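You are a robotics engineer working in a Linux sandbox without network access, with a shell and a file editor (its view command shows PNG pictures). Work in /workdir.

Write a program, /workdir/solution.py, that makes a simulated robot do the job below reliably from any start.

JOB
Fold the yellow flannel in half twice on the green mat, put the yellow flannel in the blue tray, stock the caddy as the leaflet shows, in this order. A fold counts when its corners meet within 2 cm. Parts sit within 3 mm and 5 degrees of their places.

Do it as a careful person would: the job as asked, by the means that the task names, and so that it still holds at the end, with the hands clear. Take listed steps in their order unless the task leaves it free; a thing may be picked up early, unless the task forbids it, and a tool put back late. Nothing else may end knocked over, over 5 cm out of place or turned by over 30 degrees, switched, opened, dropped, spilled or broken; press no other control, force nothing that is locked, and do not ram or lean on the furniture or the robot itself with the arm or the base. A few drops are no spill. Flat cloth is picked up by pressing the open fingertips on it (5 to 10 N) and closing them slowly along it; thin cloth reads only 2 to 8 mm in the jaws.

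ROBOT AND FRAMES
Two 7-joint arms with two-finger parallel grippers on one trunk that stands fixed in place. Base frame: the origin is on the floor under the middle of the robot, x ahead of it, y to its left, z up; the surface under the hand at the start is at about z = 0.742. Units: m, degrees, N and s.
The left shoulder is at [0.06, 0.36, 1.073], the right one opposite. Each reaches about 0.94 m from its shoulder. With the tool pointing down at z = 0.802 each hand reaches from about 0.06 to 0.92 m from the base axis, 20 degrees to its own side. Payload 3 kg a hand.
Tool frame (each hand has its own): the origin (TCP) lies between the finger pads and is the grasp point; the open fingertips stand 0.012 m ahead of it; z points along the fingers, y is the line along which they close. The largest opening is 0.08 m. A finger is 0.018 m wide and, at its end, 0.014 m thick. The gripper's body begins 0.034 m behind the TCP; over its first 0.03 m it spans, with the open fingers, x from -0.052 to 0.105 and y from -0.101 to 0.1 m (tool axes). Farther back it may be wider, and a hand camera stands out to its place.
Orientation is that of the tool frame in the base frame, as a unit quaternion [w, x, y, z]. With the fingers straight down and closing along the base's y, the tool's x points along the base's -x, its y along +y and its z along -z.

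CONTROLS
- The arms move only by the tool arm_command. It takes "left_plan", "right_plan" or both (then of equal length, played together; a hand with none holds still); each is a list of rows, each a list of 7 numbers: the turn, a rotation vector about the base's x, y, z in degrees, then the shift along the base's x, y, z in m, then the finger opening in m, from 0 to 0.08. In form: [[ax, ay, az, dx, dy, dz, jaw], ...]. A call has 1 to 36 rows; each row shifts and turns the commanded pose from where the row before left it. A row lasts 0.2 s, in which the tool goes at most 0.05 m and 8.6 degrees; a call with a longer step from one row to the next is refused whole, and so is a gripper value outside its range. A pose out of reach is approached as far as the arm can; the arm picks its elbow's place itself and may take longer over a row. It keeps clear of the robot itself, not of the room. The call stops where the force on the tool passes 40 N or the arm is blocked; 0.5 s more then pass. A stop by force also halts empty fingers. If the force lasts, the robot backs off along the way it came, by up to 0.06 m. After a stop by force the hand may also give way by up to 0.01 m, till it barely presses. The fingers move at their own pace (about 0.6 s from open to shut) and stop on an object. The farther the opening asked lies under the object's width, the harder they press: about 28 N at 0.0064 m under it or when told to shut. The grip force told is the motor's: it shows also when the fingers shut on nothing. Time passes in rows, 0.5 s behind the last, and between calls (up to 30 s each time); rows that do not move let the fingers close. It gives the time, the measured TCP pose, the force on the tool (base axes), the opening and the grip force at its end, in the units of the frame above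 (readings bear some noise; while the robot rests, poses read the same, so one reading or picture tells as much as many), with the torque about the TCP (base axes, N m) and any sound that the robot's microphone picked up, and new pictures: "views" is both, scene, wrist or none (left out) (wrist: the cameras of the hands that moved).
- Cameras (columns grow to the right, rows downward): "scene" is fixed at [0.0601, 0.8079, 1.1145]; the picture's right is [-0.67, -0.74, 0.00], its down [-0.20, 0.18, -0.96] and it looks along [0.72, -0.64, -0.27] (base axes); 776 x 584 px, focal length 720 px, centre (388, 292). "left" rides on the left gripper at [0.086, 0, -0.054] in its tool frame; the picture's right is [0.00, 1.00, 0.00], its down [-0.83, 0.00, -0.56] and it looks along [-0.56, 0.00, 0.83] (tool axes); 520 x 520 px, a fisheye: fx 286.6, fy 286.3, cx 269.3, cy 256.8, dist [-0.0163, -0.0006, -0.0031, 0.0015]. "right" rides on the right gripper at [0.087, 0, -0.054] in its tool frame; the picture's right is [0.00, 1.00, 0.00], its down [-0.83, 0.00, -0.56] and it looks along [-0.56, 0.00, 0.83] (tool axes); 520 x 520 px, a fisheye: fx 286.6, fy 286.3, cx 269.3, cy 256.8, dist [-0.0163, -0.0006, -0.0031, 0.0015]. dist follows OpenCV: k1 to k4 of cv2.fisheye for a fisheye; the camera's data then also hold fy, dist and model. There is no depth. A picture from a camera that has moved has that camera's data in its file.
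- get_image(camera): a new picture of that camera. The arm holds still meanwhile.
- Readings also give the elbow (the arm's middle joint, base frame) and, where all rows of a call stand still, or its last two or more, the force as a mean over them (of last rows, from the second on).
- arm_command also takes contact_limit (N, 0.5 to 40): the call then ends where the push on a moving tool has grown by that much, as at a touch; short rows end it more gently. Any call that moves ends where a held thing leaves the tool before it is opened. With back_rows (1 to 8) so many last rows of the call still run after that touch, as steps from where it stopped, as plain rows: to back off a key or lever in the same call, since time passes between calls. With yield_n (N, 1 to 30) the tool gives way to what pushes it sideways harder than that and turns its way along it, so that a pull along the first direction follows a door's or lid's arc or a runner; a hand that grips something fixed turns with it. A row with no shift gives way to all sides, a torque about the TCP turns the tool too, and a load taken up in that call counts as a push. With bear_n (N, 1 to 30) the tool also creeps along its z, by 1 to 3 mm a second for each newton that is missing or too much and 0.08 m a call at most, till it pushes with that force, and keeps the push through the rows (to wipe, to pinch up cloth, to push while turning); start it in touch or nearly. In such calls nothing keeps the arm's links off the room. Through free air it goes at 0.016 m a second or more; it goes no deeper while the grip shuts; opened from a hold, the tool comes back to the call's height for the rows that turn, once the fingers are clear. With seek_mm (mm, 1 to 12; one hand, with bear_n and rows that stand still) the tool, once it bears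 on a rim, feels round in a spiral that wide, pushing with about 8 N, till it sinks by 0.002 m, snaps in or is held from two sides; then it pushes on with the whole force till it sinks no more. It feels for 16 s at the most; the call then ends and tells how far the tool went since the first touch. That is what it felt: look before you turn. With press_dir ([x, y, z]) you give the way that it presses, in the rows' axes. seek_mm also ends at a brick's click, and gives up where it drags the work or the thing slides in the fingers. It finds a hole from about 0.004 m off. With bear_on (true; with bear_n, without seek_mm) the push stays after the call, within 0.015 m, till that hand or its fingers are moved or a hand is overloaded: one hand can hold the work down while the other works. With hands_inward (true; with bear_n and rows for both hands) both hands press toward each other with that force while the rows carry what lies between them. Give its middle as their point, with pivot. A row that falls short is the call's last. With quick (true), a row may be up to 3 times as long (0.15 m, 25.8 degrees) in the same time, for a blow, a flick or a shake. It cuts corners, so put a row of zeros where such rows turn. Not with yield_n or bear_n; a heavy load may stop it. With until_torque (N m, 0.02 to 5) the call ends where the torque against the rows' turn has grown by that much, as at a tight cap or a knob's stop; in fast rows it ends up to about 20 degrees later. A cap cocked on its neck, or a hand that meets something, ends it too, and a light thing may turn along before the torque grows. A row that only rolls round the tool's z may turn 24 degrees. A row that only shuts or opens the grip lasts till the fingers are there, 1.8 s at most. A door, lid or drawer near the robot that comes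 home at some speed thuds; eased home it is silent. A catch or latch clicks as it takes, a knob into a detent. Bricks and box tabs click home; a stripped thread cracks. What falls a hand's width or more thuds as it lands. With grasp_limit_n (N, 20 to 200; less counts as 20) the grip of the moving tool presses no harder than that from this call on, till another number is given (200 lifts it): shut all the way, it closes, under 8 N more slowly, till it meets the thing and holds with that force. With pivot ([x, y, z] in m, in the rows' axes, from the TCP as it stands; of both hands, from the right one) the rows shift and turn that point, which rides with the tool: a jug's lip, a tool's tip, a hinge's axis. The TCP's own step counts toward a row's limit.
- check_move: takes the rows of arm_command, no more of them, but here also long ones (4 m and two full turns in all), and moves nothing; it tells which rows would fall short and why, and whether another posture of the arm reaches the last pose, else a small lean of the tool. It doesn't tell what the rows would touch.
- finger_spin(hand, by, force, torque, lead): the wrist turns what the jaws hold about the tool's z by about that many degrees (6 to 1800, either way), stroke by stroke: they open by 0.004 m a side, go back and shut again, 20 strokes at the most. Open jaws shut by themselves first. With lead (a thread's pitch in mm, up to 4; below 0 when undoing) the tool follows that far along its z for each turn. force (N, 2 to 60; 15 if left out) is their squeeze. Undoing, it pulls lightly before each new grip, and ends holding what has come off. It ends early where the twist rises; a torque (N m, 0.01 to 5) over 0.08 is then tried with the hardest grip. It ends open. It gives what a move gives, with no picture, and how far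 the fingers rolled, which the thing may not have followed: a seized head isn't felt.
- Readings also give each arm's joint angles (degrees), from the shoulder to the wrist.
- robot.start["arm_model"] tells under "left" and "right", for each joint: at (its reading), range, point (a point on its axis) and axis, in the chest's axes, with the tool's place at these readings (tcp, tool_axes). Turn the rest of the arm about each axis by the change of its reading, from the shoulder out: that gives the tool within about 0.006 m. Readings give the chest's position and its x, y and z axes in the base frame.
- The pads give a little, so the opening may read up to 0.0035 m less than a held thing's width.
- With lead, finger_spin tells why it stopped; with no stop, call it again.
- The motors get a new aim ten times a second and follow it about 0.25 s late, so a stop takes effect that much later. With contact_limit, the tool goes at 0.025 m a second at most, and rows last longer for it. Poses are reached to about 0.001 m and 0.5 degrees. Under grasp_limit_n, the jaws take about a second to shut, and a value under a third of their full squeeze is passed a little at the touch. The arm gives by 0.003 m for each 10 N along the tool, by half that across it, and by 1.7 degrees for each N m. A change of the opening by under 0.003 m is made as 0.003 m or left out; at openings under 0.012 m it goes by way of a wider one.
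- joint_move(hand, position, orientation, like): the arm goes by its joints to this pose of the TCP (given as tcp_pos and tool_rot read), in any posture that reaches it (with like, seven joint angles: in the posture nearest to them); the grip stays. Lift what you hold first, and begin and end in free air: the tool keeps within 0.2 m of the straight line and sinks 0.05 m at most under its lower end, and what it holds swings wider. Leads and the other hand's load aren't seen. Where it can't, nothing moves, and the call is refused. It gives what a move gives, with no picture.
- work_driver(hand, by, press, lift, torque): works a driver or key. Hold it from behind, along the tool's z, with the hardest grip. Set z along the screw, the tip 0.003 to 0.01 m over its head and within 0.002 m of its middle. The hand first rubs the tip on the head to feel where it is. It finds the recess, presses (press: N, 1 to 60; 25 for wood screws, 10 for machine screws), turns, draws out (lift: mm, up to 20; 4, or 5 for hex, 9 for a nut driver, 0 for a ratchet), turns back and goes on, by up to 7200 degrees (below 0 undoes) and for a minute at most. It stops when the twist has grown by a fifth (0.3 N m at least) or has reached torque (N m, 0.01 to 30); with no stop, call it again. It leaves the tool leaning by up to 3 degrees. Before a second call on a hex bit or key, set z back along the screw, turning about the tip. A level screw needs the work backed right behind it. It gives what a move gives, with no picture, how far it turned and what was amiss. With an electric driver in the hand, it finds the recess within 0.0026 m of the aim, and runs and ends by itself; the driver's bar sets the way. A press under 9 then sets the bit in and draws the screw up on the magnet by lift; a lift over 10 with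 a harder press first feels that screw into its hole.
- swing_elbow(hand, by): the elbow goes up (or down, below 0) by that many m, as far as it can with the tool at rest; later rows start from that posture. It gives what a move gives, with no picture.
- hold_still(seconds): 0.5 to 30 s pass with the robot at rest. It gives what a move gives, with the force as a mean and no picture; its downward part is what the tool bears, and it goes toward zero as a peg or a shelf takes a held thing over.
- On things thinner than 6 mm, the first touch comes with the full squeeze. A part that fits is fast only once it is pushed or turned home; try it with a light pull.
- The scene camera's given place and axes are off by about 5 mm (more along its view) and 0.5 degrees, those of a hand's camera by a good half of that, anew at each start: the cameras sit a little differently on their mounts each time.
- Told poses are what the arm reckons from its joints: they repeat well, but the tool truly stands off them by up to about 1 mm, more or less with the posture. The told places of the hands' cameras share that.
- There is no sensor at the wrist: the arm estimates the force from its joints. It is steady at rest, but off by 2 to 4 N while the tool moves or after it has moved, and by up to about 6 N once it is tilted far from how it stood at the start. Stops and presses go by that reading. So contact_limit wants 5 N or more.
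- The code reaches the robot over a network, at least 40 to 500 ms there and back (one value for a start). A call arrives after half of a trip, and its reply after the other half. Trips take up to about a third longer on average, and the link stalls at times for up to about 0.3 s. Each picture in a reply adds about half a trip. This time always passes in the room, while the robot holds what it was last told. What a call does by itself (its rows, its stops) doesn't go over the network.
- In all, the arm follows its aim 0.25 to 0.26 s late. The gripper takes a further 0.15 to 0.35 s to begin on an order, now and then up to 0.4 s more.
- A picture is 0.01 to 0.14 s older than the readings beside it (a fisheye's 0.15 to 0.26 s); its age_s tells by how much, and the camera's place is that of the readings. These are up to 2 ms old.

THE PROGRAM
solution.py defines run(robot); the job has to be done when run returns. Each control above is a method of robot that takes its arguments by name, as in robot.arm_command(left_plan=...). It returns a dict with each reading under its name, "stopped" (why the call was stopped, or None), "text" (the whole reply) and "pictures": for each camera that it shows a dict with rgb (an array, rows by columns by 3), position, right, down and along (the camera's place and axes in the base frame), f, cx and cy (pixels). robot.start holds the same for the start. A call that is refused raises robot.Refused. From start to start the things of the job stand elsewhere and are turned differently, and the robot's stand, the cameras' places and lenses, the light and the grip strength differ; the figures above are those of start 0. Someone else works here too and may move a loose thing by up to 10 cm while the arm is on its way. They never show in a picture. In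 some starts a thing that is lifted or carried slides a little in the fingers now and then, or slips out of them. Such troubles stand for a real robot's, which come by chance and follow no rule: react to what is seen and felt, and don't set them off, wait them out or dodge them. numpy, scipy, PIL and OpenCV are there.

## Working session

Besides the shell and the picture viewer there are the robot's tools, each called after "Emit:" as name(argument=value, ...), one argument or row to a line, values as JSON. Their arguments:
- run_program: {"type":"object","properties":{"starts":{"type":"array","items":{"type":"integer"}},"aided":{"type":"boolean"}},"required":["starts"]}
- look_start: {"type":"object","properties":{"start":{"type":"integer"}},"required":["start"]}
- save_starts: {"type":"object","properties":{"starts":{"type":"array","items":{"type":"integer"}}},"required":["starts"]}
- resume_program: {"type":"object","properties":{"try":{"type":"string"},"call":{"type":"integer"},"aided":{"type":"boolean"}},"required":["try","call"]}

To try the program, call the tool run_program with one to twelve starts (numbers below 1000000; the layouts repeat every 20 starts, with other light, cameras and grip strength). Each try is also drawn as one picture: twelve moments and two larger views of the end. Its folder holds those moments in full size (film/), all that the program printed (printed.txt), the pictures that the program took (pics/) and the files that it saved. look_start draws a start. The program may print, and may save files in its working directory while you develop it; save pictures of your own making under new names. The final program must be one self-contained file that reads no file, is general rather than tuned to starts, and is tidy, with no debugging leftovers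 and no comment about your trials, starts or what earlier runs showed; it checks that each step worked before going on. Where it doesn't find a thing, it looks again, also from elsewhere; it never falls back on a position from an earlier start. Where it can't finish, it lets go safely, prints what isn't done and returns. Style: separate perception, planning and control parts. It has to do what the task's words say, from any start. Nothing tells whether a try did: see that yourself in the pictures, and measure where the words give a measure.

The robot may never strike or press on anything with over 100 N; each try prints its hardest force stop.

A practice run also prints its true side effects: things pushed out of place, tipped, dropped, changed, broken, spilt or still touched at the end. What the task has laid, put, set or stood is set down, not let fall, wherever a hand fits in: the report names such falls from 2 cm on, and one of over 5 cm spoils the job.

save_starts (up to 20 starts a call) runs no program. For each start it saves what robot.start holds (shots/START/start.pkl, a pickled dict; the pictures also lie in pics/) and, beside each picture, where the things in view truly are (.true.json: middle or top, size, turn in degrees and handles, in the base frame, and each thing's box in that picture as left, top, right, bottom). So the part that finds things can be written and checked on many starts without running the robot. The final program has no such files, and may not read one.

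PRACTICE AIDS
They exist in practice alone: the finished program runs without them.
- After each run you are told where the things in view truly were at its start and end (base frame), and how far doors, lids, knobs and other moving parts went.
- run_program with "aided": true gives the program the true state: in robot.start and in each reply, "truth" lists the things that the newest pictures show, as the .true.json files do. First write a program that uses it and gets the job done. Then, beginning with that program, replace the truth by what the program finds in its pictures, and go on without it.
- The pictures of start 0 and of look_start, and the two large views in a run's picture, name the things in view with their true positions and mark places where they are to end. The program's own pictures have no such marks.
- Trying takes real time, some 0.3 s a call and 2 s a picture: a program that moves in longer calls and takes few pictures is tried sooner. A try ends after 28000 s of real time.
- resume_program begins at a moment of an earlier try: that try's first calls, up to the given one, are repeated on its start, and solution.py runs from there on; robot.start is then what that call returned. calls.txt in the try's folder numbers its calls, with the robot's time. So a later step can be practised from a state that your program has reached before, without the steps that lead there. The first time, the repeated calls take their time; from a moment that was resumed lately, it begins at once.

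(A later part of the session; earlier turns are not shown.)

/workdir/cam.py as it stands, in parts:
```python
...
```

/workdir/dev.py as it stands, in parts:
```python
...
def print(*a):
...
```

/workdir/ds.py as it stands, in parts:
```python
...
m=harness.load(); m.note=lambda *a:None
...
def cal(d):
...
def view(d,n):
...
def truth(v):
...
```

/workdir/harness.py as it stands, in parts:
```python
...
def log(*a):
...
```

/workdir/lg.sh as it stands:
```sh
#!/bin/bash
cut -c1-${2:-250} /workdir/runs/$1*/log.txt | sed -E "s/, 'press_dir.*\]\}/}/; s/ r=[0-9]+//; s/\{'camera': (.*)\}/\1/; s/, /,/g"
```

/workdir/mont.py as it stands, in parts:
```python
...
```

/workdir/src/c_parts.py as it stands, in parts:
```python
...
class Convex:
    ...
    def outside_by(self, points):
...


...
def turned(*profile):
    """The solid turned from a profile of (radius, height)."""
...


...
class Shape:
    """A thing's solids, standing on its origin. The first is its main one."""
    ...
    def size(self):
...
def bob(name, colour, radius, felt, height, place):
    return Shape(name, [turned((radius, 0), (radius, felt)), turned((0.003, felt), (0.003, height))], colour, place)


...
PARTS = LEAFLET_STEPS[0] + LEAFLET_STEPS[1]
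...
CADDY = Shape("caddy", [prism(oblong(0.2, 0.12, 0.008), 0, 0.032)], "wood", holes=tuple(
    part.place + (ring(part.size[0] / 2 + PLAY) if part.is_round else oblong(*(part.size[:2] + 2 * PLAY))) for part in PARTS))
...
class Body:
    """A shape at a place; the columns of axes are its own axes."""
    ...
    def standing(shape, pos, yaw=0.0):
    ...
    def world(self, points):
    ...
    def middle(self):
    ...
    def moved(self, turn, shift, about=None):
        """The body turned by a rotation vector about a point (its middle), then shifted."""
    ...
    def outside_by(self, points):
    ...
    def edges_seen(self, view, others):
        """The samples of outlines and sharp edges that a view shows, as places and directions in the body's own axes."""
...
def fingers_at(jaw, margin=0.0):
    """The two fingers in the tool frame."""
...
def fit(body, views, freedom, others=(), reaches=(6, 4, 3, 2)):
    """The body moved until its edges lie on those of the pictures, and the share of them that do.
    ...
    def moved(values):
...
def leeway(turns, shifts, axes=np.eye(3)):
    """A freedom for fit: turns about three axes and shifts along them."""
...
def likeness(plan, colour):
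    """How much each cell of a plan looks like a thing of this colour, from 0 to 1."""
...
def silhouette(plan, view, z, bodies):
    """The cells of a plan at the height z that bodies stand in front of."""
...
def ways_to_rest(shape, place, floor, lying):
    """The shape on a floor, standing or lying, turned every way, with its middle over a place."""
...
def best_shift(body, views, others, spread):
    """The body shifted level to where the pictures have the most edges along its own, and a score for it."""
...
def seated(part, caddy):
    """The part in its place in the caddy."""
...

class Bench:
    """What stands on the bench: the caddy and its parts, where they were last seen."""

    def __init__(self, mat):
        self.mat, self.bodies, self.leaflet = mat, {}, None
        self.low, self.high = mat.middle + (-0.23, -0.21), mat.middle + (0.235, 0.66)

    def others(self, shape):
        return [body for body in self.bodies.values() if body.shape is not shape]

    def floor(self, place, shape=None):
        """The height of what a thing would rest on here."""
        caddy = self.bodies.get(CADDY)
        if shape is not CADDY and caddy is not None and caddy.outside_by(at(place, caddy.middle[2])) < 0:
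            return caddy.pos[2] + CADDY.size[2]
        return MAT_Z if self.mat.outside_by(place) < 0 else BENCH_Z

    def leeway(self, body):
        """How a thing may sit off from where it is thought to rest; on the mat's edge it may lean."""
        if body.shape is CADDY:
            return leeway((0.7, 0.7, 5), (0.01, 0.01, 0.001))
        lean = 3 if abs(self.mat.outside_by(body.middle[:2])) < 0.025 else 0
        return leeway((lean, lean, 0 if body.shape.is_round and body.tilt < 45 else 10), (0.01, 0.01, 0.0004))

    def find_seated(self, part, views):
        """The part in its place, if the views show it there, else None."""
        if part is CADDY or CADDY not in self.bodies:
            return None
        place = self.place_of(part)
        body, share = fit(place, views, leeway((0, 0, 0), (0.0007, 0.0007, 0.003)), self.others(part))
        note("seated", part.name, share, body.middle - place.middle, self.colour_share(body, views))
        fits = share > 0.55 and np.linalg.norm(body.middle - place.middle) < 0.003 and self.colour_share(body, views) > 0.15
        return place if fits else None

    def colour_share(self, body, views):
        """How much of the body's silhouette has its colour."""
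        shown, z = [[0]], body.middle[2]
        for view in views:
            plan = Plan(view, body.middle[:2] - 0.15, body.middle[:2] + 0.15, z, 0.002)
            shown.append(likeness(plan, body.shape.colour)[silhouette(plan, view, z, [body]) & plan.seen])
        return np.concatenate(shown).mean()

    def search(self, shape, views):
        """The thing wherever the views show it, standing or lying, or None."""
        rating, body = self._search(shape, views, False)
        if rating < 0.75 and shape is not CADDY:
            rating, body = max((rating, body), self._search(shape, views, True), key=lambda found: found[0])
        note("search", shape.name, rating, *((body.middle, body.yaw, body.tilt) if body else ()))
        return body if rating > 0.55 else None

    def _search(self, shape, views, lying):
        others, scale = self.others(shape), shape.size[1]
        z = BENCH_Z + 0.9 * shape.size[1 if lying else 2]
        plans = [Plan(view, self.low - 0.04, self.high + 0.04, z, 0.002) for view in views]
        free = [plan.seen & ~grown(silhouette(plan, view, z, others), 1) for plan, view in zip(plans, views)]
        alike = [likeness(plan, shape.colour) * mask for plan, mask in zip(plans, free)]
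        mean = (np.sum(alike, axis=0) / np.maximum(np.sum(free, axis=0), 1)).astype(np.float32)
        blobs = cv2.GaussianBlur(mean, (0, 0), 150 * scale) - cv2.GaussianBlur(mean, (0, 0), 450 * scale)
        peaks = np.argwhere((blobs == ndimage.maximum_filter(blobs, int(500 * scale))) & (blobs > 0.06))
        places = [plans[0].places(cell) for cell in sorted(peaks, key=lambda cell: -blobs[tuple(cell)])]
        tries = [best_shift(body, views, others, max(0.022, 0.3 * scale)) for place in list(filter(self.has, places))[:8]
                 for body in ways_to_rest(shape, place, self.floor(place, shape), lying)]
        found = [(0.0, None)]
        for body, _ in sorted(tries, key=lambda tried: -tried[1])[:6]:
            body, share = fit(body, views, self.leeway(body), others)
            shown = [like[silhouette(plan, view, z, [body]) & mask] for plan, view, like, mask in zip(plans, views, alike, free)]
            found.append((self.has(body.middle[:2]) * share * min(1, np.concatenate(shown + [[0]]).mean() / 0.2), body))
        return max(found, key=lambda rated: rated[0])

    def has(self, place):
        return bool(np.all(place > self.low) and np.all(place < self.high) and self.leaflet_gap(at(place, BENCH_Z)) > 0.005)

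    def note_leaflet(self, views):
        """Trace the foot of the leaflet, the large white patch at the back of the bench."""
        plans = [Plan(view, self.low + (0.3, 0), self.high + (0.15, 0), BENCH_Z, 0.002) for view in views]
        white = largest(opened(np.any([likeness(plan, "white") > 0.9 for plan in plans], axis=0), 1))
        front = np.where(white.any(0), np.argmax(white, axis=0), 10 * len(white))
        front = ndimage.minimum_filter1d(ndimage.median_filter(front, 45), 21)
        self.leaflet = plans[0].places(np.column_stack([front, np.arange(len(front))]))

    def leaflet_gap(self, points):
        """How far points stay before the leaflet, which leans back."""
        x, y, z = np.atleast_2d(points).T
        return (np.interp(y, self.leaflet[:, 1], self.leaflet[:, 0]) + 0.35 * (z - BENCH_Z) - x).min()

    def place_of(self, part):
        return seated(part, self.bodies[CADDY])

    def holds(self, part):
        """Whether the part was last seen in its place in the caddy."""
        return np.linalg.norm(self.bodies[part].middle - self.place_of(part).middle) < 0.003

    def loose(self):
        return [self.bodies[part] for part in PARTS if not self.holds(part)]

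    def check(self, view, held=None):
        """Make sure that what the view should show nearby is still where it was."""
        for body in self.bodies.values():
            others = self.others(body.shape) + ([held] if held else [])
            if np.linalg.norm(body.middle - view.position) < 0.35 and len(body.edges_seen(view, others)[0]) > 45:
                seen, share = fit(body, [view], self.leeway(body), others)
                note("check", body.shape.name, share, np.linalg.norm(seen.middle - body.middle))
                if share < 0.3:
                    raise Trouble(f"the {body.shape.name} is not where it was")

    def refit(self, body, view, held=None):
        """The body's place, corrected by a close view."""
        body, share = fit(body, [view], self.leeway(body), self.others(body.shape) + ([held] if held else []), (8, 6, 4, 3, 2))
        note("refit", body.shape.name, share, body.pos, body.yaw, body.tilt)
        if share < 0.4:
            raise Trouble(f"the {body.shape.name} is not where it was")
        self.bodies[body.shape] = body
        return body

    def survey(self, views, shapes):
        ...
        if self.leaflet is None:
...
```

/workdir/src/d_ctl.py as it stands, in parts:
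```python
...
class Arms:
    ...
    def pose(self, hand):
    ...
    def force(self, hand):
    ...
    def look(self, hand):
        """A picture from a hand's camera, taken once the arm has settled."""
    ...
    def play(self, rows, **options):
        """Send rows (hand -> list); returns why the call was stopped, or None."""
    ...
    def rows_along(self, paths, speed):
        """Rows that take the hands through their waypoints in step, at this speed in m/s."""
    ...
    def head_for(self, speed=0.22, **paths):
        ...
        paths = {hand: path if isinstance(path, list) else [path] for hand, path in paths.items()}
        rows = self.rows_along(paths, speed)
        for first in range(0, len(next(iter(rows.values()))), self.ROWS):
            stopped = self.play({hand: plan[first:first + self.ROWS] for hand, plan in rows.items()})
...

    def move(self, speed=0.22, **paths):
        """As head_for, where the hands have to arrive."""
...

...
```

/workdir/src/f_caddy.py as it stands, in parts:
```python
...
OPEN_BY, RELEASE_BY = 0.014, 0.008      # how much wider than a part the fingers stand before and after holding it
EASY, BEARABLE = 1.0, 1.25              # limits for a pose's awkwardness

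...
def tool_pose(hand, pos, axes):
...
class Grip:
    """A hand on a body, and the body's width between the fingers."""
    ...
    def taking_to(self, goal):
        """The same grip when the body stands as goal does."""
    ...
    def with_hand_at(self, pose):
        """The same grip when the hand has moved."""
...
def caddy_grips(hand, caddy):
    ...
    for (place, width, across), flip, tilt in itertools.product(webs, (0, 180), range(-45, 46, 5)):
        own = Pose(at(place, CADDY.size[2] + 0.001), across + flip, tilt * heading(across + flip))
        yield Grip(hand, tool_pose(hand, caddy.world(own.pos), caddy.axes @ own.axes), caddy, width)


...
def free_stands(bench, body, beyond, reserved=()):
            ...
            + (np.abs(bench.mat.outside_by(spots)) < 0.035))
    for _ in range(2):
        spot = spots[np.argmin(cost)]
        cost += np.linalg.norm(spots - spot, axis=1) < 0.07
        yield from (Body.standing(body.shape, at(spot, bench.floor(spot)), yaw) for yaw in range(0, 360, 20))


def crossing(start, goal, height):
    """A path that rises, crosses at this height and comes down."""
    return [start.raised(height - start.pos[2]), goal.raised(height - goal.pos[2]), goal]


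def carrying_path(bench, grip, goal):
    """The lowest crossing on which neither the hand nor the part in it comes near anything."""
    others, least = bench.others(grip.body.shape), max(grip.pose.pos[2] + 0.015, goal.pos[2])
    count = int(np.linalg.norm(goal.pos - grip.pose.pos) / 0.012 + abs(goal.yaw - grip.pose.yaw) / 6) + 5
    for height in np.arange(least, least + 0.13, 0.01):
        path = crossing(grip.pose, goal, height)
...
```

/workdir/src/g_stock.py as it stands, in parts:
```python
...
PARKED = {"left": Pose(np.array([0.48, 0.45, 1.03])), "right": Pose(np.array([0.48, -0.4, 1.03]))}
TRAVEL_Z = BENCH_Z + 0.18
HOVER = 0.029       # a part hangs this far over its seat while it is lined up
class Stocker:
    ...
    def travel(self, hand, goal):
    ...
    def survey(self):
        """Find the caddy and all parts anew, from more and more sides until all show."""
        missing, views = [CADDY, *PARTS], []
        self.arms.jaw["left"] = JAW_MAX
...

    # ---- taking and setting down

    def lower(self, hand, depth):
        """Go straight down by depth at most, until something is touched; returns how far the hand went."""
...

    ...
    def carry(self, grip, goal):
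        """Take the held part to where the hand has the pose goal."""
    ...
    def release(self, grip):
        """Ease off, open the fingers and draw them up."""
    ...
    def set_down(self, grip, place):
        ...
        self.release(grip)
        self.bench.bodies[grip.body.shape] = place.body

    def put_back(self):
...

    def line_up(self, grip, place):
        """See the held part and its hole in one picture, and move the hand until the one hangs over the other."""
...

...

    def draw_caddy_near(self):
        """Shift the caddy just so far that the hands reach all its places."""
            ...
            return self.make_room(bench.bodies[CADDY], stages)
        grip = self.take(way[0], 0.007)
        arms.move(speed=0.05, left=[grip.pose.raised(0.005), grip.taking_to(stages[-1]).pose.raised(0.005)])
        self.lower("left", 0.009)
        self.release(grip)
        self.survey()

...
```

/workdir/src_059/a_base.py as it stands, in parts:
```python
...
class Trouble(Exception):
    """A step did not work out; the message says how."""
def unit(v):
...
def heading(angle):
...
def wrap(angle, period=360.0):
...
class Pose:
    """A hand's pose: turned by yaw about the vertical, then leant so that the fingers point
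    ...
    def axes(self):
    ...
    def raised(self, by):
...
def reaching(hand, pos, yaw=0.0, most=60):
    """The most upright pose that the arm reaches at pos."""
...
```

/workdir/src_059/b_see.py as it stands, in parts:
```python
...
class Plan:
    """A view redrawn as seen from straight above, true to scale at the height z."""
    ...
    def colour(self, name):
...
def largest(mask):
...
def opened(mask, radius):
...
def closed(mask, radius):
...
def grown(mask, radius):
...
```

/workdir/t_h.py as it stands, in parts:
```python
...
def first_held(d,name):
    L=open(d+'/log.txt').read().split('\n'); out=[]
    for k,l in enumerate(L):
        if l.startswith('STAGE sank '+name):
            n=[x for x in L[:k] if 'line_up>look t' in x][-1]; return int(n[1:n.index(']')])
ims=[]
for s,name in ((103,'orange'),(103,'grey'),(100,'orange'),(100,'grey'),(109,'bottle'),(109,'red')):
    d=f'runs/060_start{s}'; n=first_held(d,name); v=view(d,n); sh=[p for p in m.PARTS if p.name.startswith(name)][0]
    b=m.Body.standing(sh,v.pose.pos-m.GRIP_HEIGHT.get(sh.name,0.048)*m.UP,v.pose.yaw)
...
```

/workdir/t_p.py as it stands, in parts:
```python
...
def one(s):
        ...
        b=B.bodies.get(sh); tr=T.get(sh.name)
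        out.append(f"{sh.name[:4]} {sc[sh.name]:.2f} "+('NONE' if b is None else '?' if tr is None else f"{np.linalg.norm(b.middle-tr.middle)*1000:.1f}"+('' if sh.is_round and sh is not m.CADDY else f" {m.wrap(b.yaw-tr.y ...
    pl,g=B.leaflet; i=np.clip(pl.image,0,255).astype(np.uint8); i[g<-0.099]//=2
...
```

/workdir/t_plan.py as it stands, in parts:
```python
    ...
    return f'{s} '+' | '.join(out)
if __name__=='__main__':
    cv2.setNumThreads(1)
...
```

View /workdir/v/a.png

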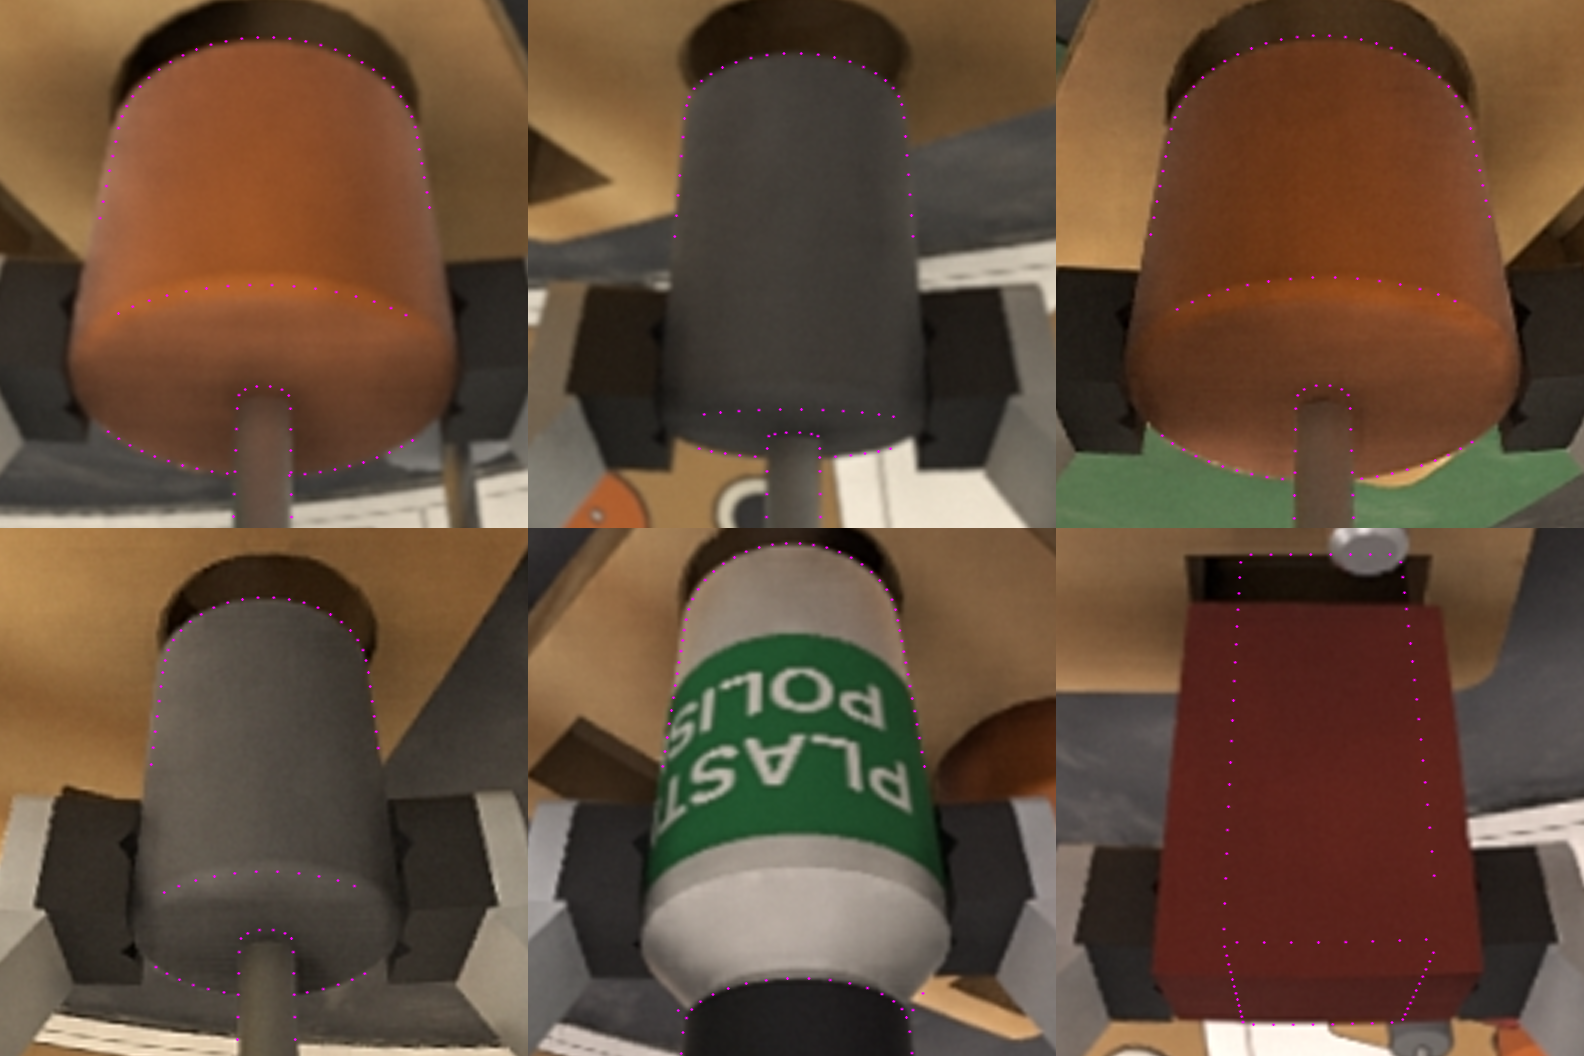

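```bash
cd /workdir; cat > t_h2.py <<'EOF'
from ds import *
import sys,re
def firsts(d,name):
    L=open(d+'/log.txt').read().split('\n')
    for k,l in enumerate(L):
        if l.startswith('STAGE sank '+name):
            j=max(i for i in range(k) if 'carry>move' in L[i]); n=[x for x in L[j:k] if 'line_up>look t' in x][0]; t=[x for x in L[:j] if 'take>look t' in x][-1]
            g=[x for x in L[:j] if 'take>grip' in x][-1]
            return int(n[1:n.index(']')]),int(t[1:t.index(']')])
D={}
for name in ('orange','grey'):
    D[name]=[]
    for s in (100,103,104,107,108,109,111,113,117,119):
        d=f'runs/060_start{s}'; a,b=firsts(d,name); D[name].append((view(d,a),view(d,b)))
for name,r,felt,h in (('orange',0.022,0.04,0.062),('grey',0.015,0.044,0.066)):
  for cb,ct in ((0,0),(0.001,0.001),(0.0015,0.0015),(0.002,0.002),(0.0025,0.0025),(0.003,0.003),(0,0.002),(0.002,0)):
    sh=m.Shape(name+' bob',[m.turned((r,cb),(r,felt-ct),(r-cb,0),(r-ct,felt)),m.turned((0.003,felt),(0.003,h))]); out=[]
    for v,w in D[name]:
        T=truth(w)[name+' bob']; st,q0=m.fit(m.Body.standing(sh,T.pos),[w],m.leeway((0,0,0),(0.01,0.01,0.0004)))
        rel=st.pos-(w.pose.pos-0.06*m.UP)
        b=m.Body.standing(sh,v.pose.pos-m.GRIP_HEIGHT[sh.name]*m.UP)
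        b2,q=m.fit(b,[v],m.leeway((0,1.5,0),(0.003,0.002,0.003),v.pose.axes)); 
        fw=m.unit(m.at(-v.pose.axes[:2,0],0))
        out.append((q0,1000*(st.pos-T.pos)@m.unit(m.at(-w.pose.axes[:2,0],0)),q,1000*(b2.pos-b.pos)@fw,1000*(b2.pos-b.pos)[2],b2.tilt))
    print(name,cb,ct,np.round(np.mean(out,0),2),np.round(np.std(out,0),2))
EOF
python t_h2.py
```

```text
orange 0 0 [ 0.8  -0.27  0.81  2.32 -0.73  1.46] [0.03 0.55 0.02 0.59 0.54 0.57]
orange 0.001 0.001 [0.95 0.23 0.92 0.37 0.53 1.45] [0.02 0.53 0.04 0.63 0.44 0.29]
orange 0.0015 0.0015 [ 0.93  0.06  0.92 -0.15  0.93  1.  ] [0.02 0.53 0.05 0.6  0.45 0.26]
orange 0.002 0.002 [ 0.83 -0.13  0.92 -0.7   1.36  0.65] [0.07 0.53 0.05 0.58 0.52 0.26]
orange 0.0025 0.0025 [ 0.77 -0.32  0.92 -1.29  1.81  0.36] [0.06 0.54 0.05 0.59 0.57 0.26]
orange 0.003 0.003 [ 0.73 -0.5   0.9  -1.95  2.32  0.22] [0.04 0.53 0.04 0.56 0.65 0.13]
orange 0 0.002 [0.9  0.65 0.92 1.06 0.74 1.05] [0.04 0.54 0.06 0.61 0.44 0.44]
orange 0.002 0 [ 0.91 -0.24  0.89  0.35 -0.01  1.35] [0.04 0.55 0.04 0.79 0.6  0.53]
grey 0 0 [ 0.73 -0.24  0.79  1.68  0.2   1.42] [0.04 1.04 0.07 1.   1.27 0.54]
grey 0.001 0.001 [0.88 0.01 0.85 0.46 0.54 0.76] [0.04 0.86 0.08 0.63 0.62 0.4 ]
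grey 0.0015 0.0015 [ 0.85 -0.22  0.84 -0.17  0.76  0.72] [0.04 0.89 0.08 0.55 0.36 0.26]
grey 0.002 0.002 [ 0.8  -0.45  0.85 -0.94  1.18  0.71] [0.05 0.93 0.08 0.52 0.4  0.31]
grey 0.0025 0.0025 [ 0.75 -0.68  0.9  -1.86  1.68  0.82] [0.05 0.95 0.07 0.52 0.52 0.32]
grey 0.003 0.003 [ 0.74 -0.91  0.86 -2.75  2.2   0.83] [0.04 0.98 0.06 0.51 0.69 0.22]
grey 0 0.002 [0.85 0.5  0.91 1.26 0.64 0.79] [0.04 0.84 0.06 0.59 0.35 0.21]
grey 0.002 0 [ 0.81 -0.52  0.82 -0.51  0.6   1.28] [0.07 0.94 0.07 0.9  1.02 0.7 ]
```

```bash
cd /workdir; ./lg.sh 060_start119 150 | sed -n '/^\[19[0-9]\]/,/^\[215\]/p' | grep -E '^(search|seated|mishap|STAGE|\[.*survey>look)'; ./lg.sh 060_start104 150 | grep -E '^(search|seated|mishap|STAGE|\[.*survey>look)' | tail -34 | head -16;  ./lg.sh 060_start117 150 | grep -E '^(search|seated|mishap|STAGE|\[.*survey>look)' | tail -34 | head -16; ./lg.sh 060_start113 200 | sed -n '/^\[10[4-9]\]/,$p' | grep -E '^(search|mishap|STAGE|chose|check l|\[.*(survey>look t|STOP st.*held))' | head -50
```

```text
STAGE sank orange bob 0.032 0.0299
seated orange bob 0.8559 [0.0008,0.0004,-0.001] 0.7608
STAGE sank grey bob 0.0295 0.0286
seated grey bob 0.7667 [-0.0002,-0.0003,-0.0012] 0.2381
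STAGE sank blue bar 0.0283 0.0292
seated blue bar 1.0 [0.0008,0.0002,0.0009] 0.7452
[174] survey>look>wait t=284.8 {'seconds': 0.5} 
[175] work>survey>look t= 'left'  [[0.688,-0.034,0.743],[0.77,-0.1,0.743],[0.679,-0.243,0.743],[0.811,-0.172,0.743]] 0.21
[177] survey>look>wait t=288.8 {'seconds': 0.5} 
[178] work>survey>look t= 'left'  [[0.688,-0.034,0.743],[0.77,-0.1,0.743],[0.679,-0.243,0.743],[0.811,-0.172,0.743]] 0.21
search caddy 0.5276 [0.8466,0.2554,0.7562] 12.3083 0.2517
search red bar 0.4701 [0.9189,0.2293,0.7676] 9.4539 0.0
search blue bar 0.59 [0.7989,-0.2807,0.7695] 24.9785 0.8548
search orange bob 0.5032 [0.8355,0.2745,0.7601] 0.0 0.0
search bottle 0.4034 [0.7951,0.2471,0.7578] -113.6636 90.0
search white bar 0.4573 [0.7627,0.2573,0.7675] 15.7782 0.0
search grey bob 0.4409 [0.9083,0.2903,0.7621] 0.0 0.0
[180] survey>look>wait t=310.2 {'seconds': 0.5} 
[181] work>survey>look t= 'left'  [[0.688,-0.034,0.743],[0.77,-0.1,0.743],[0.679,-0.243,0.743],[0.811,-0.172,0.743]] 0.21
search caddy 0.7216 [0.8318,0.2526,0.7561] 12.6418 0.2406
[173] survey>look>wait t=353.0 {'seconds': 0.5} 
[174] work>survey>look t= 'left'  [[0.748,0.111,0.743],[0.765,-0.02,0.744],[0.655,-0.112,0.743],[0.722,-0.035,0.79]] 0.22
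search caddy 0.392 [0.83,0.3217,0.7558] 88.3798 0.1601
search red bar 0.5214 [0.833,0.2815,0.758] 95.7295 90.0
search blue bar 0.5342 [0.8168,0.3795,0.7676] 86.567 0.0
search orange bob 0.5277 [0.8748,0.3106,0.76] 0.0 0.0
search bottle 0.4825 [0.8416,0.3393,0.7579] -35.6427 90.0
search white bar 0.5128 [0.8613,0.3867,0.7675] 137.3507 0.0
[176] survey>look>wait t=369.9 {'seconds': 0.5} 
[177] work>survey>look t= 'left'  [[0.748,0.111,0.743],[0.765,-0.02,0.744],[0.655,-0.112,0.743],[0.722,-0.035,0.79]] 0.22
search caddy 0.4452 [0.8434,0.2896,0.7558] -91.5078 0.5327
search red bar 0.4829 [0.8006,0.246,0.7509] 179.4209 90.0
search blue bar 0.72 [0.8212,0.4019,0.7674] 93.2671 0.0
search orange bob 0.4808 [0.8704,0.3217,0.7601] 0.0 0.0
search bottle 0.7671 [0.8806,0.4042,0.7766] 0.0 0.0
search white bar 0.325 [0.5813,-0.1441,0.7509] 4.6776 90.4735
[107] carry>move>head_for t=171.1  STOP stopped in row 7 (left hand): the held thing left the tool; the commanded pose is now the  l:[0.7322,0.3648,0.8299] F[-1.2,-0.4,-0.5] T[-0.01,-0.29,0.
mishap stopped in row 7 (left hand): the held thing left the tool; the commanded pose is now the measured one
[110] work>survey>look t= 'left'  [[0.687,0.071,0.743],[0.742,-0.028,0.743],[0.613,-0.114,0.744],[0.718,-0.063,0.794]] 0.23
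[113] work>survey>look t= 'left'  [[0.687,0.071,0.743],[0.742,-0.028,0.743],[0.613,-0.114,0.744],[0.718,-0.063,0.794]] 0.23
search caddy 0.8419 [0.8304,0.3202,0.7565] -138.4959 0.3353
search red bar 0.936 [0.7466,0.4346,0.7581] 34.1475 90.0
search blue bar 0.906 [0.616,0.3195,0.7676] 119.5348 0.0
search white bar 0.8974 [0.6319,0.4653,0.7676] 125.2226 0.0
STAGE aside red bar False
STAGE aside red bar False
chose 0.0674 left 35.2226 [0.0,0.0] 10.0 [0.0,0.0]
STAGE aside white bar True
STAGE aside red bar False
STAGE aside red bar False
chose 0.1016 left 29.5348 [0.0,0.0] 10.0 [0.0,0.0]
STAGE aside blue bar True
[134] carry>move>head_for t=215.6  STOP stopped in row 6 (left hand): the held thing left the tool; the commanded pose is now the  l:[0.6513,0.4041,0.8254] F[0.6,0.9,-1.1] T[-0.18,0.0,-0.03]
mishap stopped in row 6 (left hand): the held thing left the tool; the commanded pose is now the measured one
[137] work>survey>look t= 'left'  [[0.687,0.071,0.743],[0.742,-0.028,0.743],[0.613,-0.114,0.744],[0.718,-0.063,0.794]] 0.23
[140] work>survey>look t= 'left'  [[0.687,0.071,0.743],[0.742,-0.028,0.743],[0.613,-0.114,0.744],[0.718,-0.063,0.794]] 0.23
search caddy 0.8434 [0.8304,0.3204,0.7564] -138.4367 0.3594
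search red bar 0.8768 [0.7464,0.4348,0.7581] 34.3924 90.0
search blue bar 0.8647 [0.6262,0.3478,0.7676] 117.738 0.0
search white bar 0.8504 [0.6166,0.4829,0.7676] 100.3145 0.0
STAGE aside red bar False
STAGE aside red bar False
chose 0.0775 left 27.738 [0.0,0.0] -10.0 [0.0,0.0]
STAGE aside blue bar True
chose 1.9853 left 34.3924 [20.6297,14.1214] 100.0 [11.2871,-64.0125]
STAGE aside red bar True
mishap the red bar is not where it was
[160] work>survey>look t= 'left'  [[0.687,0.071,0.743],[0.742,-0.028,0.743],[0.613,-0.114,0.744],[0.718,-0.063,0.794]] 0.23
[163] work>survey>look t= 'left'  [[0.687,0.071,0.743],[0.742,-0.028,0.743],[0.613,-0.114,0.744],[0.718,-0.063,0.794]] 0.23
search caddy 0.8306 [0.8305,0.32,0.7564] -138.4422 0.3969
search red bar 0.8462 [0.8385,0.4597,0.758] 33.9297 90.0
search blue bar 0.812 [0.6266,0.2818,0.7675] 80.3438 0.0
search white bar 0.8675 [0.6167,0.4827,0.7676] 100.2081 0.0
chose 2.2216 left 33.9297 [24.8917,16.7452] 100.0 [10.4189,-59.0885]
STAGE aside red bar True
chose 0.1199 left 9.7904 [0.0,0.0] -48.442 [0.2181,-0.3316]
STAGE sank red bar 0.0295 0.0287
chose 0.5744 left 10.2081 [0.0,0.0] -48.5279 [0.05,-0.758]
STAGE sank white bar 0.0285 0.0292
chose 0.9569 left -9.6562 [9.8583,-1.6774] -48.5041 [6.8113,-8.5179]
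STAGE sank blue bar 0.0283 0.0288
[249] work>survey>look t= 'left'  [[0.687,0.071,0.743],[0.742,-0.028,0.743],[0.613,-0.114,0.744],[0.718,-0.063,0.794]] 0.23
[252] work>survey>look t= 'left'  [[0.687,0.071,0.743],[0.742,-0.028,0.743],[0.613,-0.114,0.744],[0.718,-0.063,0.794]] 0.23
search caddy 0.4789 [0.8193,0.3093,0.7564] -138.4095 0.3802
search red bar 0.4744 [0.7663,0.3003,0.7676] 51.5047 0.0
search blue bar 0.4359 [0.872,0.3937,0.7675] 98.2204 0.0
```

```bash
cd /workdir; python - <<'EOF'
p='src/c_parts.py'; s=open(p).read()
s=s.replace('''    return Shape(name, [turned((radius, 0), (radius, felt)), turned((0.003, felt), (0.003, height))], colour, place)''',
'''    bevel = 0.00125
    return Shape(name, [turned((radius, bevel), (radius, felt - bevel), (radius - bevel, 0), (radius - bevel, felt)),
                        turned((0.003, felt), (0.003, height))], colour, place)''')
i=s.index('class Bench:')
s=s[:i]+'''class Bench:
    """What stands on the bench: the caddy and its parts, where they were last seen."""

    SURE, LIKELY = 0.72, 0.55       # shares of a thing's edges that a picture has to show

    def __init__(self, mat):
        self.mat, self.bodies, self.leaflet = mat, {}, None
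        self.stocked = set()
        self.low, self.high = mat.middle + (-0.23, -0.21), mat.middle + (0.235, 0.66)

    def others(self, shape):
        return [body for body in self.bodies.values() if body.shape is not shape]

    def loose(self):
        return [self.bodies[part] for part in PARTS if part not in self.stocked]

    def place_of(self, part):
        return seated(part, self.bodies[CADDY])

    def enter(self, body):
        """Note where a thing is; the parts in the caddy go with it."""
        self.bodies[body.shape] = body
        self.bodies.update({part: self.place_of(part) for part in self.stocked})

    def forget(self, shape):
        self.bodies.pop(shape, None)
        self.stocked.discard(shape)

    def floor(self, place, shape=None):
        """The height of what a thing would rest on here."""
        caddy = self.bodies.get(CADDY)
        if shape is not CADDY and caddy is not None and caddy.outside_by(at(place, caddy.middle[2])) < 0:
            return caddy.pos[2] + CADDY.size[2]
        return MAT_Z if self.mat.outside_by(place) < 0 else BENCH_Z

    def has(self, place):
        return bool(np.all(place > self.low) and np.all(place < self.high) and self.leaflet_gap(at(place, BENCH_Z)) > 0.005)

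    def note_leaflet(self, views):
        """Trace the foot of the leaflet, the large white patch at the back of the bench."""
        plans = [Plan(view, self.low + (0.3, 0), self.high + (0.15, 0), BENCH_Z, 0.002) for view in views]
        white = largest(opened(np.any([likeness(plan, "white") > 0.9 for plan in plans], axis=0), 1))
        front = np.where(white.any(0), np.argmax(white, axis=0), 10 * len(white))
        front = ndimage.minimum_filter1d(ndimage.median_filter(front, 45), 21)
        self.leaflet = plans[0].places(np.column_stack([front, np.arange(len(front))]))

    def leaflet_gap(self, points):
        """How far points stay before the leaflet, which leans back."""
        x, y, z = np.atleast_2d(points).T
        return (np.interp(y, self.leaflet[:, 1], self.leaflet[:, 0]) + 0.35 * (z - BENCH_Z) - x).min()

    # ---- following what is known

    def leeway(self, body):
        """How a thing may sit off from where it is thought to rest; on the mat's edge it may lean."""
        if body.shape is CADDY:
            return leeway((0.7, 0.7, 5), (0.01, 0.01, 0.001))
        lean = 3 if abs(self.mat.outside_by(body.middle[:2])) < 0.025 else 0
        return leeway((lean, lean, 0 if body.shape.is_round and body.tilt < 45 else 10), (0.01, 0.01, 0.0004))

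    def follow(self, body, views, held=()):
        return fit(body, views, self.leeway(body), [*self.others(body.shape), *held], (8, 6, 4, 3, 2))

    def refit(self, body, view, *held):
        """The body's place, corrected by a close view."""
        body, share = self.follow(body, [view], held)
        note("refit", body.shape.name, share, body.pos, body.yaw, body.tilt)
        if share < self.LIKELY:
            raise Trouble(f"the {body.shape.name} is not where it was")
        self.enter(body)
        return body

    def check(self, view):
        """Make sure that the things that a view should show nearby are still where they were."""
        for body in [self.bodies[CADDY], *self.loose()]:
            if np.linalg.norm(body.middle - view.position) < 0.35 and len(body.edges_seen(view, self.others(body.shape))[0]) > 45:
                note("check", body.shape.name, self.follow(body, [view])[1])
                if self.follow(body, [view])[1] < 0.4:
                    raise Trouble(f"the {body.shape.name} is not where it was")

    def note_seated(self, part, views):
        """Whether the views show the part in its place in the caddy; if so, it counts as stocked."""
        place = self.place_of(part)
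        body, share = fit(place, views, leeway((0, 0, 0), (0.0007, 0.0007, 0.003)), self.others(part))
        note("seated", part.name, share, body.middle - place.middle)
        if share < 0.62 or np.linalg.norm(body.middle - place.middle) > 0.003:
            return False
        self.stocked.add(part)
        self.enter(place)
        return True

    # ---- searching

    def survey(self, views, shapes, least):
        """Find these things where they were, or else anywhere; returns those that show with a rating under least."""
        if self.leaflet is None:
            self.note_leaflet(views)
        missing = []
        for shape in sorted(shapes, key=lambda shape: ("wood", "red", "blue", "orange", "label", "white", "grey").index(shape.colour)):
            before = self.bodies.get(shape) if shape not in self.stocked else None
            self.forget(shape)
            if shape is not CADDY and self.note_seated(shape, views):
                continue
            rating, body = self.follow(before, views)[::-1] if before else (0.0, None)
            for lying in (False, True)[:1 if shape is CADDY else 2]:
                if rating < self.SURE + 0.08 * lying:
                    rating, body = max((rating, body), self.search(shape, views, lying), key=lambda found: found[0])
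            note("search", shape.name, rating, *((body.middle, body.yaw, body.tilt) if body else ()))
            if rating > least:
                self.enter(body)
            elif shape is CADDY:
                return shapes
            else:
                missing.append(shape)
        return missing

    def search(self, shape, views, lying):
        """A rating from 0 to 1 and the body that best explains a patch of the shape's colour."""
        others, scale = self.others(shape), shape.size[1]
        z = BENCH_Z + 0.9 * shape.size[1 if lying else 2]
        plans = [Plan(view, self.low - 0.04, self.high + 0.04, z, 0.002) for view in views]
        if shape is CADDY:
            others = [other for other in others if other.shape not in self.stocked]
        free = [plan.seen & ~grown(silhouette(plan, view, z, others), 1) for plan, view in zip(plans, views)]
        alike = [likeness(plan, shape.colour) * mask for plan, mask in zip(plans, free)]
        mean = (np.sum(alike, axis=0) / np.maximum(np.sum(free, axis=0), 1)).astype(np.float32)
        if shape is CADDY:
            mean = closed(opened(mean > 0.4, 2), 16).astype(np.float32)
        blobs = cv2.GaussianBlur(mean, (0, 0), 150 * scale) - cv2.GaussianBlur(mean, (0, 0), 450 * scale)
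        peaks = np.argwhere((blobs == ndimage.maximum_filter(blobs, int(500 * scale))) & (blobs > 0.06))
        places = [plans[0].places(cell) for cell in sorted(peaks, key=lambda cell: -blobs[tuple(cell)])]
        tries = [best_shift(body, views, others, max(0.022, 0.4 * scale)) for place in list(filter(self.has, places))[:8]
                 for body in ways_to_rest(shape, place, self.floor(place, shape), lying)]
        found = [(0.0, None)]
        for body, _ in sorted(tries, key=lambda tried: -tried[1])[:6]:
            body, share = fit(body, views, self.leeway(body), others)
            if shape is CADDY and self.stocked:
                body, share = fit(body, views, self.leeway(body), others + [seated(part, body) for part in self.stocked])
            shown = [like[silhouette(plan, view, z, [body]) & mask] for plan, view, like, mask in zip(plans, views, alike, free)]
            found.append((self.has(body.middle[:2]) * share * min(1, np.concatenate(shown + [[0]]).mean() / 0.2), body))
        return max(found, key=lambda rated: rated[0])

'''
open(p,'w').write(s)

p='src/f_caddy.py'; s=open(p).read()
s=s.replace('''        own = Pose(at(place, CADDY.size[2] + 0.001), across + flip, tilt * heading(across + flip))
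        yield Grip(hand, tool_pose(hand, caddy.world(own.pos), caddy.axes @ own.axes), caddy, width)
''','''        way = np.sign(tilt) * heading(across + flip)
        own = Pose(at(place - min(abs(tilt) / 10000, 0.002) * way, CADDY.size[2] + 0.001), across + flip, abs(tilt) * way)
        tips = Body(fingers_at(round(width + WEB_OPEN_BY, 3)), own.pos, own.axes).points
        if all(max(cv2.pointPolygonTest(1000 * hole.astype(np.float32), 1000 * tip[:2], True) for hole in CADDY.holes) > 1.5
               for tip in tips[tips[:, 2] < CADDY.size[2] + 0.001]):
            yield Grip(hand, tool_pose(hand, caddy.world(own.pos), caddy.axes @ own.axes), caddy, width)
''')
s=s.replace('''EASY, BEARABLE''','''WEB_OPEN_BY = 0.01
EASY, BEARABLE''',1)
open(p,'w').write(s)

p='src/g_stock.py'; s=open(p).read()
s=s.replace("0.007,","WEB_OPEN_BY,").replace("way[0], 0.007)","way[0], WEB_OPEN_BY)")
s=s.replace("left=[grip.pose.raised(0.005), grip.taking_to(stages[-1]).pose.raised(0.005)])\n        self.lower(\"left\", 0.009)\n        self.release(grip)\n",
 "left=[grip.pose.raised(0.012), grip.taking_to(stages[-1]).pose.raised(0.012)])\n        self.lower(\"left\", 0.016)\n        self.release(grip)\n        bench.enter(stages[-1])\n")
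old=s[s.index("        missing, views = [CADDY"):s.index("    # ---- taking and setting down")]
s=s.replace(old,'''        bench, missing, views = self.bench, [CADDY, *PARTS], []
        self.arms.jaw["left"] = JAW_MAX
        for x, aside, z, yaw in LOOKOUTS + LOOKOUTS[:2]:
            self.travel("left", reaching("left", (x, bench.mat.middle[1] + aside, z), yaw))
            views.append(self.arms.look("left"))
            if len(views) > 1:
                missing = bench.survey(views[-2:], missing, bench.SURE if len(views) < len(LOOKOUTS) else bench.LIKELY)
                if not missing:
                    return
        raise Trouble(f"the {missing[0].name} is nowhere to be seen")

''')
s=s.replace('''TRAVEL_Z =''','''LOOKOUTS = [(0.6, 0.4, 1.06, 0), (0.68, 0.3, 1.0, 0), (0.72, 0.5, 0.98, -50), (0.62, 0.1, 1.02, 0), (0.74, 0.25, 0.98, -110),
            (0.76, 0.35, 0.96, 60)]     # for the left hand: x, aside of the mat's middle, z and yaw
TRAVEL_Z =''')
s=s.replace("        self.bench.bodies[grip.body.shape] = place.body\n","        self.bench.enter(place.body)\n")
old=s[s.index("    def line_up"):s.index("    def draw_caddy_near")]
s=s.replace(old,'''    def see_held(self, grip, view):
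        """The grip as a view shows it, as the part may have slid in the fingers."""
        others, axes = self.bench.others(grip.body.shape), grip.pose.axes
        held, share = fit(grip.body, [view], leeway((0, 0.7, 0), (0.002, 0.001, 0.002), axes), others)
        for turn in (0, 10, -10) if share < 0.75 else ():
            slid, better = fit(grip.body.moved(turn * axes[:, 1], 0, grip.pose.pos), [view],
                               leeway((0, 6, 0), (0.006, 0.001, 0.006), axes), others, (12, 8, 6, 4, 3, 2))
            held, share = (slid, better) if better > share + 0.08 else (held, share)
        note("held", grip.body.shape.name, share, (held.middle - grip.body.middle) @ grip.pose.axes, held.tilt)
        if share < 0.45:
            raise Trouble(f"the {grip.body.shape.name} has slid in the fingers")
        return replace(grip, body=held)

    def line_up(self, grip):
        """See the held part and its hole in one picture, and move the hand until the one hangs over the other."""
        arms, bench, hand, part = self.arms, self.bench, grip.hand, grip.body.shape
        for _ in range(4):
            view = arms.look(hand)
            seen = self.see_held(grip.with_hand_at(arms.pose(hand)), view)
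            bench.refit(bench.bodies[CADDY], view, seen.body)
            held, seat = seen.body, bench.place_of(part)
            turn = (0 if part.is_round else wrap(seat.yaw - held.yaw, 180)) * UP
            if held.tilt > 3:
                grip, turn = seen, turn + held.tilt * unit(np.cross(held.axes[:, 2], UP))
            shift = seat.pos + HOVER * UP - held.pos
            note("off", shift, turn)
            if np.linalg.norm(shift[:2]) < 0.0006 and np.linalg.norm(turn) < 1:
                break
            arms.move(speed=0.04, **{hand: seen.taking_to(held.moved(turn, shift, held.pos)).pose})
        return seen.with_hand_at(arms.pose(hand))

    def insert(self, grip, place):
        """Put the held part into its hole."""
        arms, bench, hand, part = self.arms, self.bench, grip.hand, grip.body.shape
        grip = self.carry(grip, place.pose.raised(HOVER))

        def to_go():
            return grip.with_hand_at(arms.pose(hand)).body.pos[2] - bench.place_of(part).pos[2]

        for feel in (False, False, True):
            grip = self.line_up(grip)
            self.lower(hand, to_go() + 0.006)
            if feel and to_go() > 0.005:
                arms.play({hand: [[0] * 7] * 10}, bear_n=9, seek_mm=3, press_dir=DOWN)
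                self.lower(hand, max(to_go(), 0) + 0.006)
            note("STAGE sank", part.name, to_go())
            if to_go() < 0.005:
                break
            arms.move(speed=0.04, **{hand: arms.pose(hand).raised(HOVER - to_go())})
        else:
            raise Trouble(f"the {part.name} does not go into its hole")
        self.release(grip)
        view = arms.look(hand)
        bench.refit(bench.bodies[CADDY], view, bench.place_of(part))
        if not bench.note_seated(part, [view]):
            raise Trouble(f"the {part.name} does not sit in its place")

''')
open(p,'w').write(s)

p='src/d_ctl.py'; s=open(p).read()
old=s[s.index("        rows = self.rows_along(paths, speed)\n"):s.index("    def move(self")]
s=s.replace(old,'''        for _ in range(2):
            rows = self.rows_along(paths, speed)
            for first in range(0, len(next(iter(rows.values()))), self.ROWS):
                stopped = self.play({hand: plan[first:first + self.ROWS] for hand, plan in rows.items()})
                if stopped:
                    return stopped
            paths = {hand: path[-1:] for hand, path in paths.items()}
            short = {hand: np.linalg.norm(self.pose(hand).pos - path[0].pos) for hand, path in paths.items()}
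            hand = max(short, key=short.get)
            if short[hand] < 0.012:
                return None
            if short[hand] > 0.04 or np.linalg.norm(self.force(hand)) > 7:
                break
        return f"the {hand} hand fell short of {np.round(paths[hand][0].pos, 3)}"

''')
open(p,'w').write(s)
EOF
cat > t_s.py <<'EOF'
"""Re-run every survey of batch 060 from scratch (no tracking)."""
from ds import *
import time,sys,re
from multiprocessing import Pool
def one(a):
    d,ns,stocked=a; V=[view(d,n) for n in ns]; T=truth(V[0]); B=m.Bench(cal(d)[1]); out=[]; t=time.time(); sc={}
    m.note=lambda *a: sc.__setitem__(a[1],(a[0][:4],a[2]))
    if stocked:
        B.bodies[m.CADDY]=m.Body.standing(m.CADDY,(0.6,0.0,0.74)); B.stocked=set(m.PARTS[:stocked]); B.enter(B.bodies[m.CADDY])
    B.survey(V,(m.CADDY,)+m.PARTS,0.55)
    for sh in (m.CADDY,)+m.PARTS:
        b=B.bodies.get(sh); tr=T.get(sh.name)
        e=min(np.linalg.norm(b.middle[:2]-t['centre'][:2]) for t in V[0].truth+V[1].truth)*1000 if b else -1
        out.append(f"{sh.name[:4]} {sc.get(sh.name,('',0))[1]:.2f}{'S' if sh in B.stocked else ''} {e:.0f}"+(f' T{b.tilt:.0f}' if b and b.tilt>2 else ''))
    return f'{d[9:]} {ns} {time.time()-t:.0f}s '+' | '.join(out)
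if __name__=='__main__':
    jobs=[]
    for d in sorted(glob.glob('runs/060*')):
        L=open(d+'/log.txt').read().split('\n'); N=[int(l[1:l.index(']')]) for l in L if 'survey>look t' in l]; P=[(a,b) for a,b in zip(N,N[1:]) if b==a+3 and a-3 not in N]
        if d.endswith('103'): jobs+=[(d,P[0],0),(d,P[2],2)]
        elif d.endswith('113'): jobs+=[(d,P[0],0),(d,P[2],3),(d,P[-1],6)]
        elif d[-3:] in('102','112'): jobs+=[(d,P[0],0)]
        else: jobs+=[(d,P[0],0),(d,P[-1],6)]
    cv2.setNumThreads(1)
    for x in Pool(2).imap(one,jobs): print(x,flush=True)
EOF
OMP_NUM_THREADS=1 timeout 570 python t_s.py
```

```text
multiprocessing.pool.RemoteTraceback: 
"""
Traceback (most recent call last):
  File "/workdir/t_s.py", line 13, in one
    e=min(np.linalg.norm(b.middle[:2]-t['centre'][:2]) for t in V[0].truth+V[1].truth)*1000 if b else -1
      ~~~^^^^^^^^^^^^^^^^^^^^^^^^^^^^^^^^^^^^^^^^^^^^^^^^^^^^^^^^^^^^^^^^^^^^^^^^^^^^^
  File "/workdir/t_s.py", line 13, in <genexpr>
    e=min(np.linalg.norm(b.middle[:2]-t['centre'][:2]) for t in V[0].truth+V[1].truth)*1000 if b else -1
                                      ~^^^^^^^^^^
KeyError: 'centre'
"""

The above exception was the direct cause of the following exception:

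Traceback (most recent call last):
  File "/workdir/t_s.py", line 25, in <module>
    for x in Pool(2).imap(one,jobs): print(x,flush=True)
             ~~~~~~~~~~~~^^^^^^^^^^
KeyError: 'centre'
```

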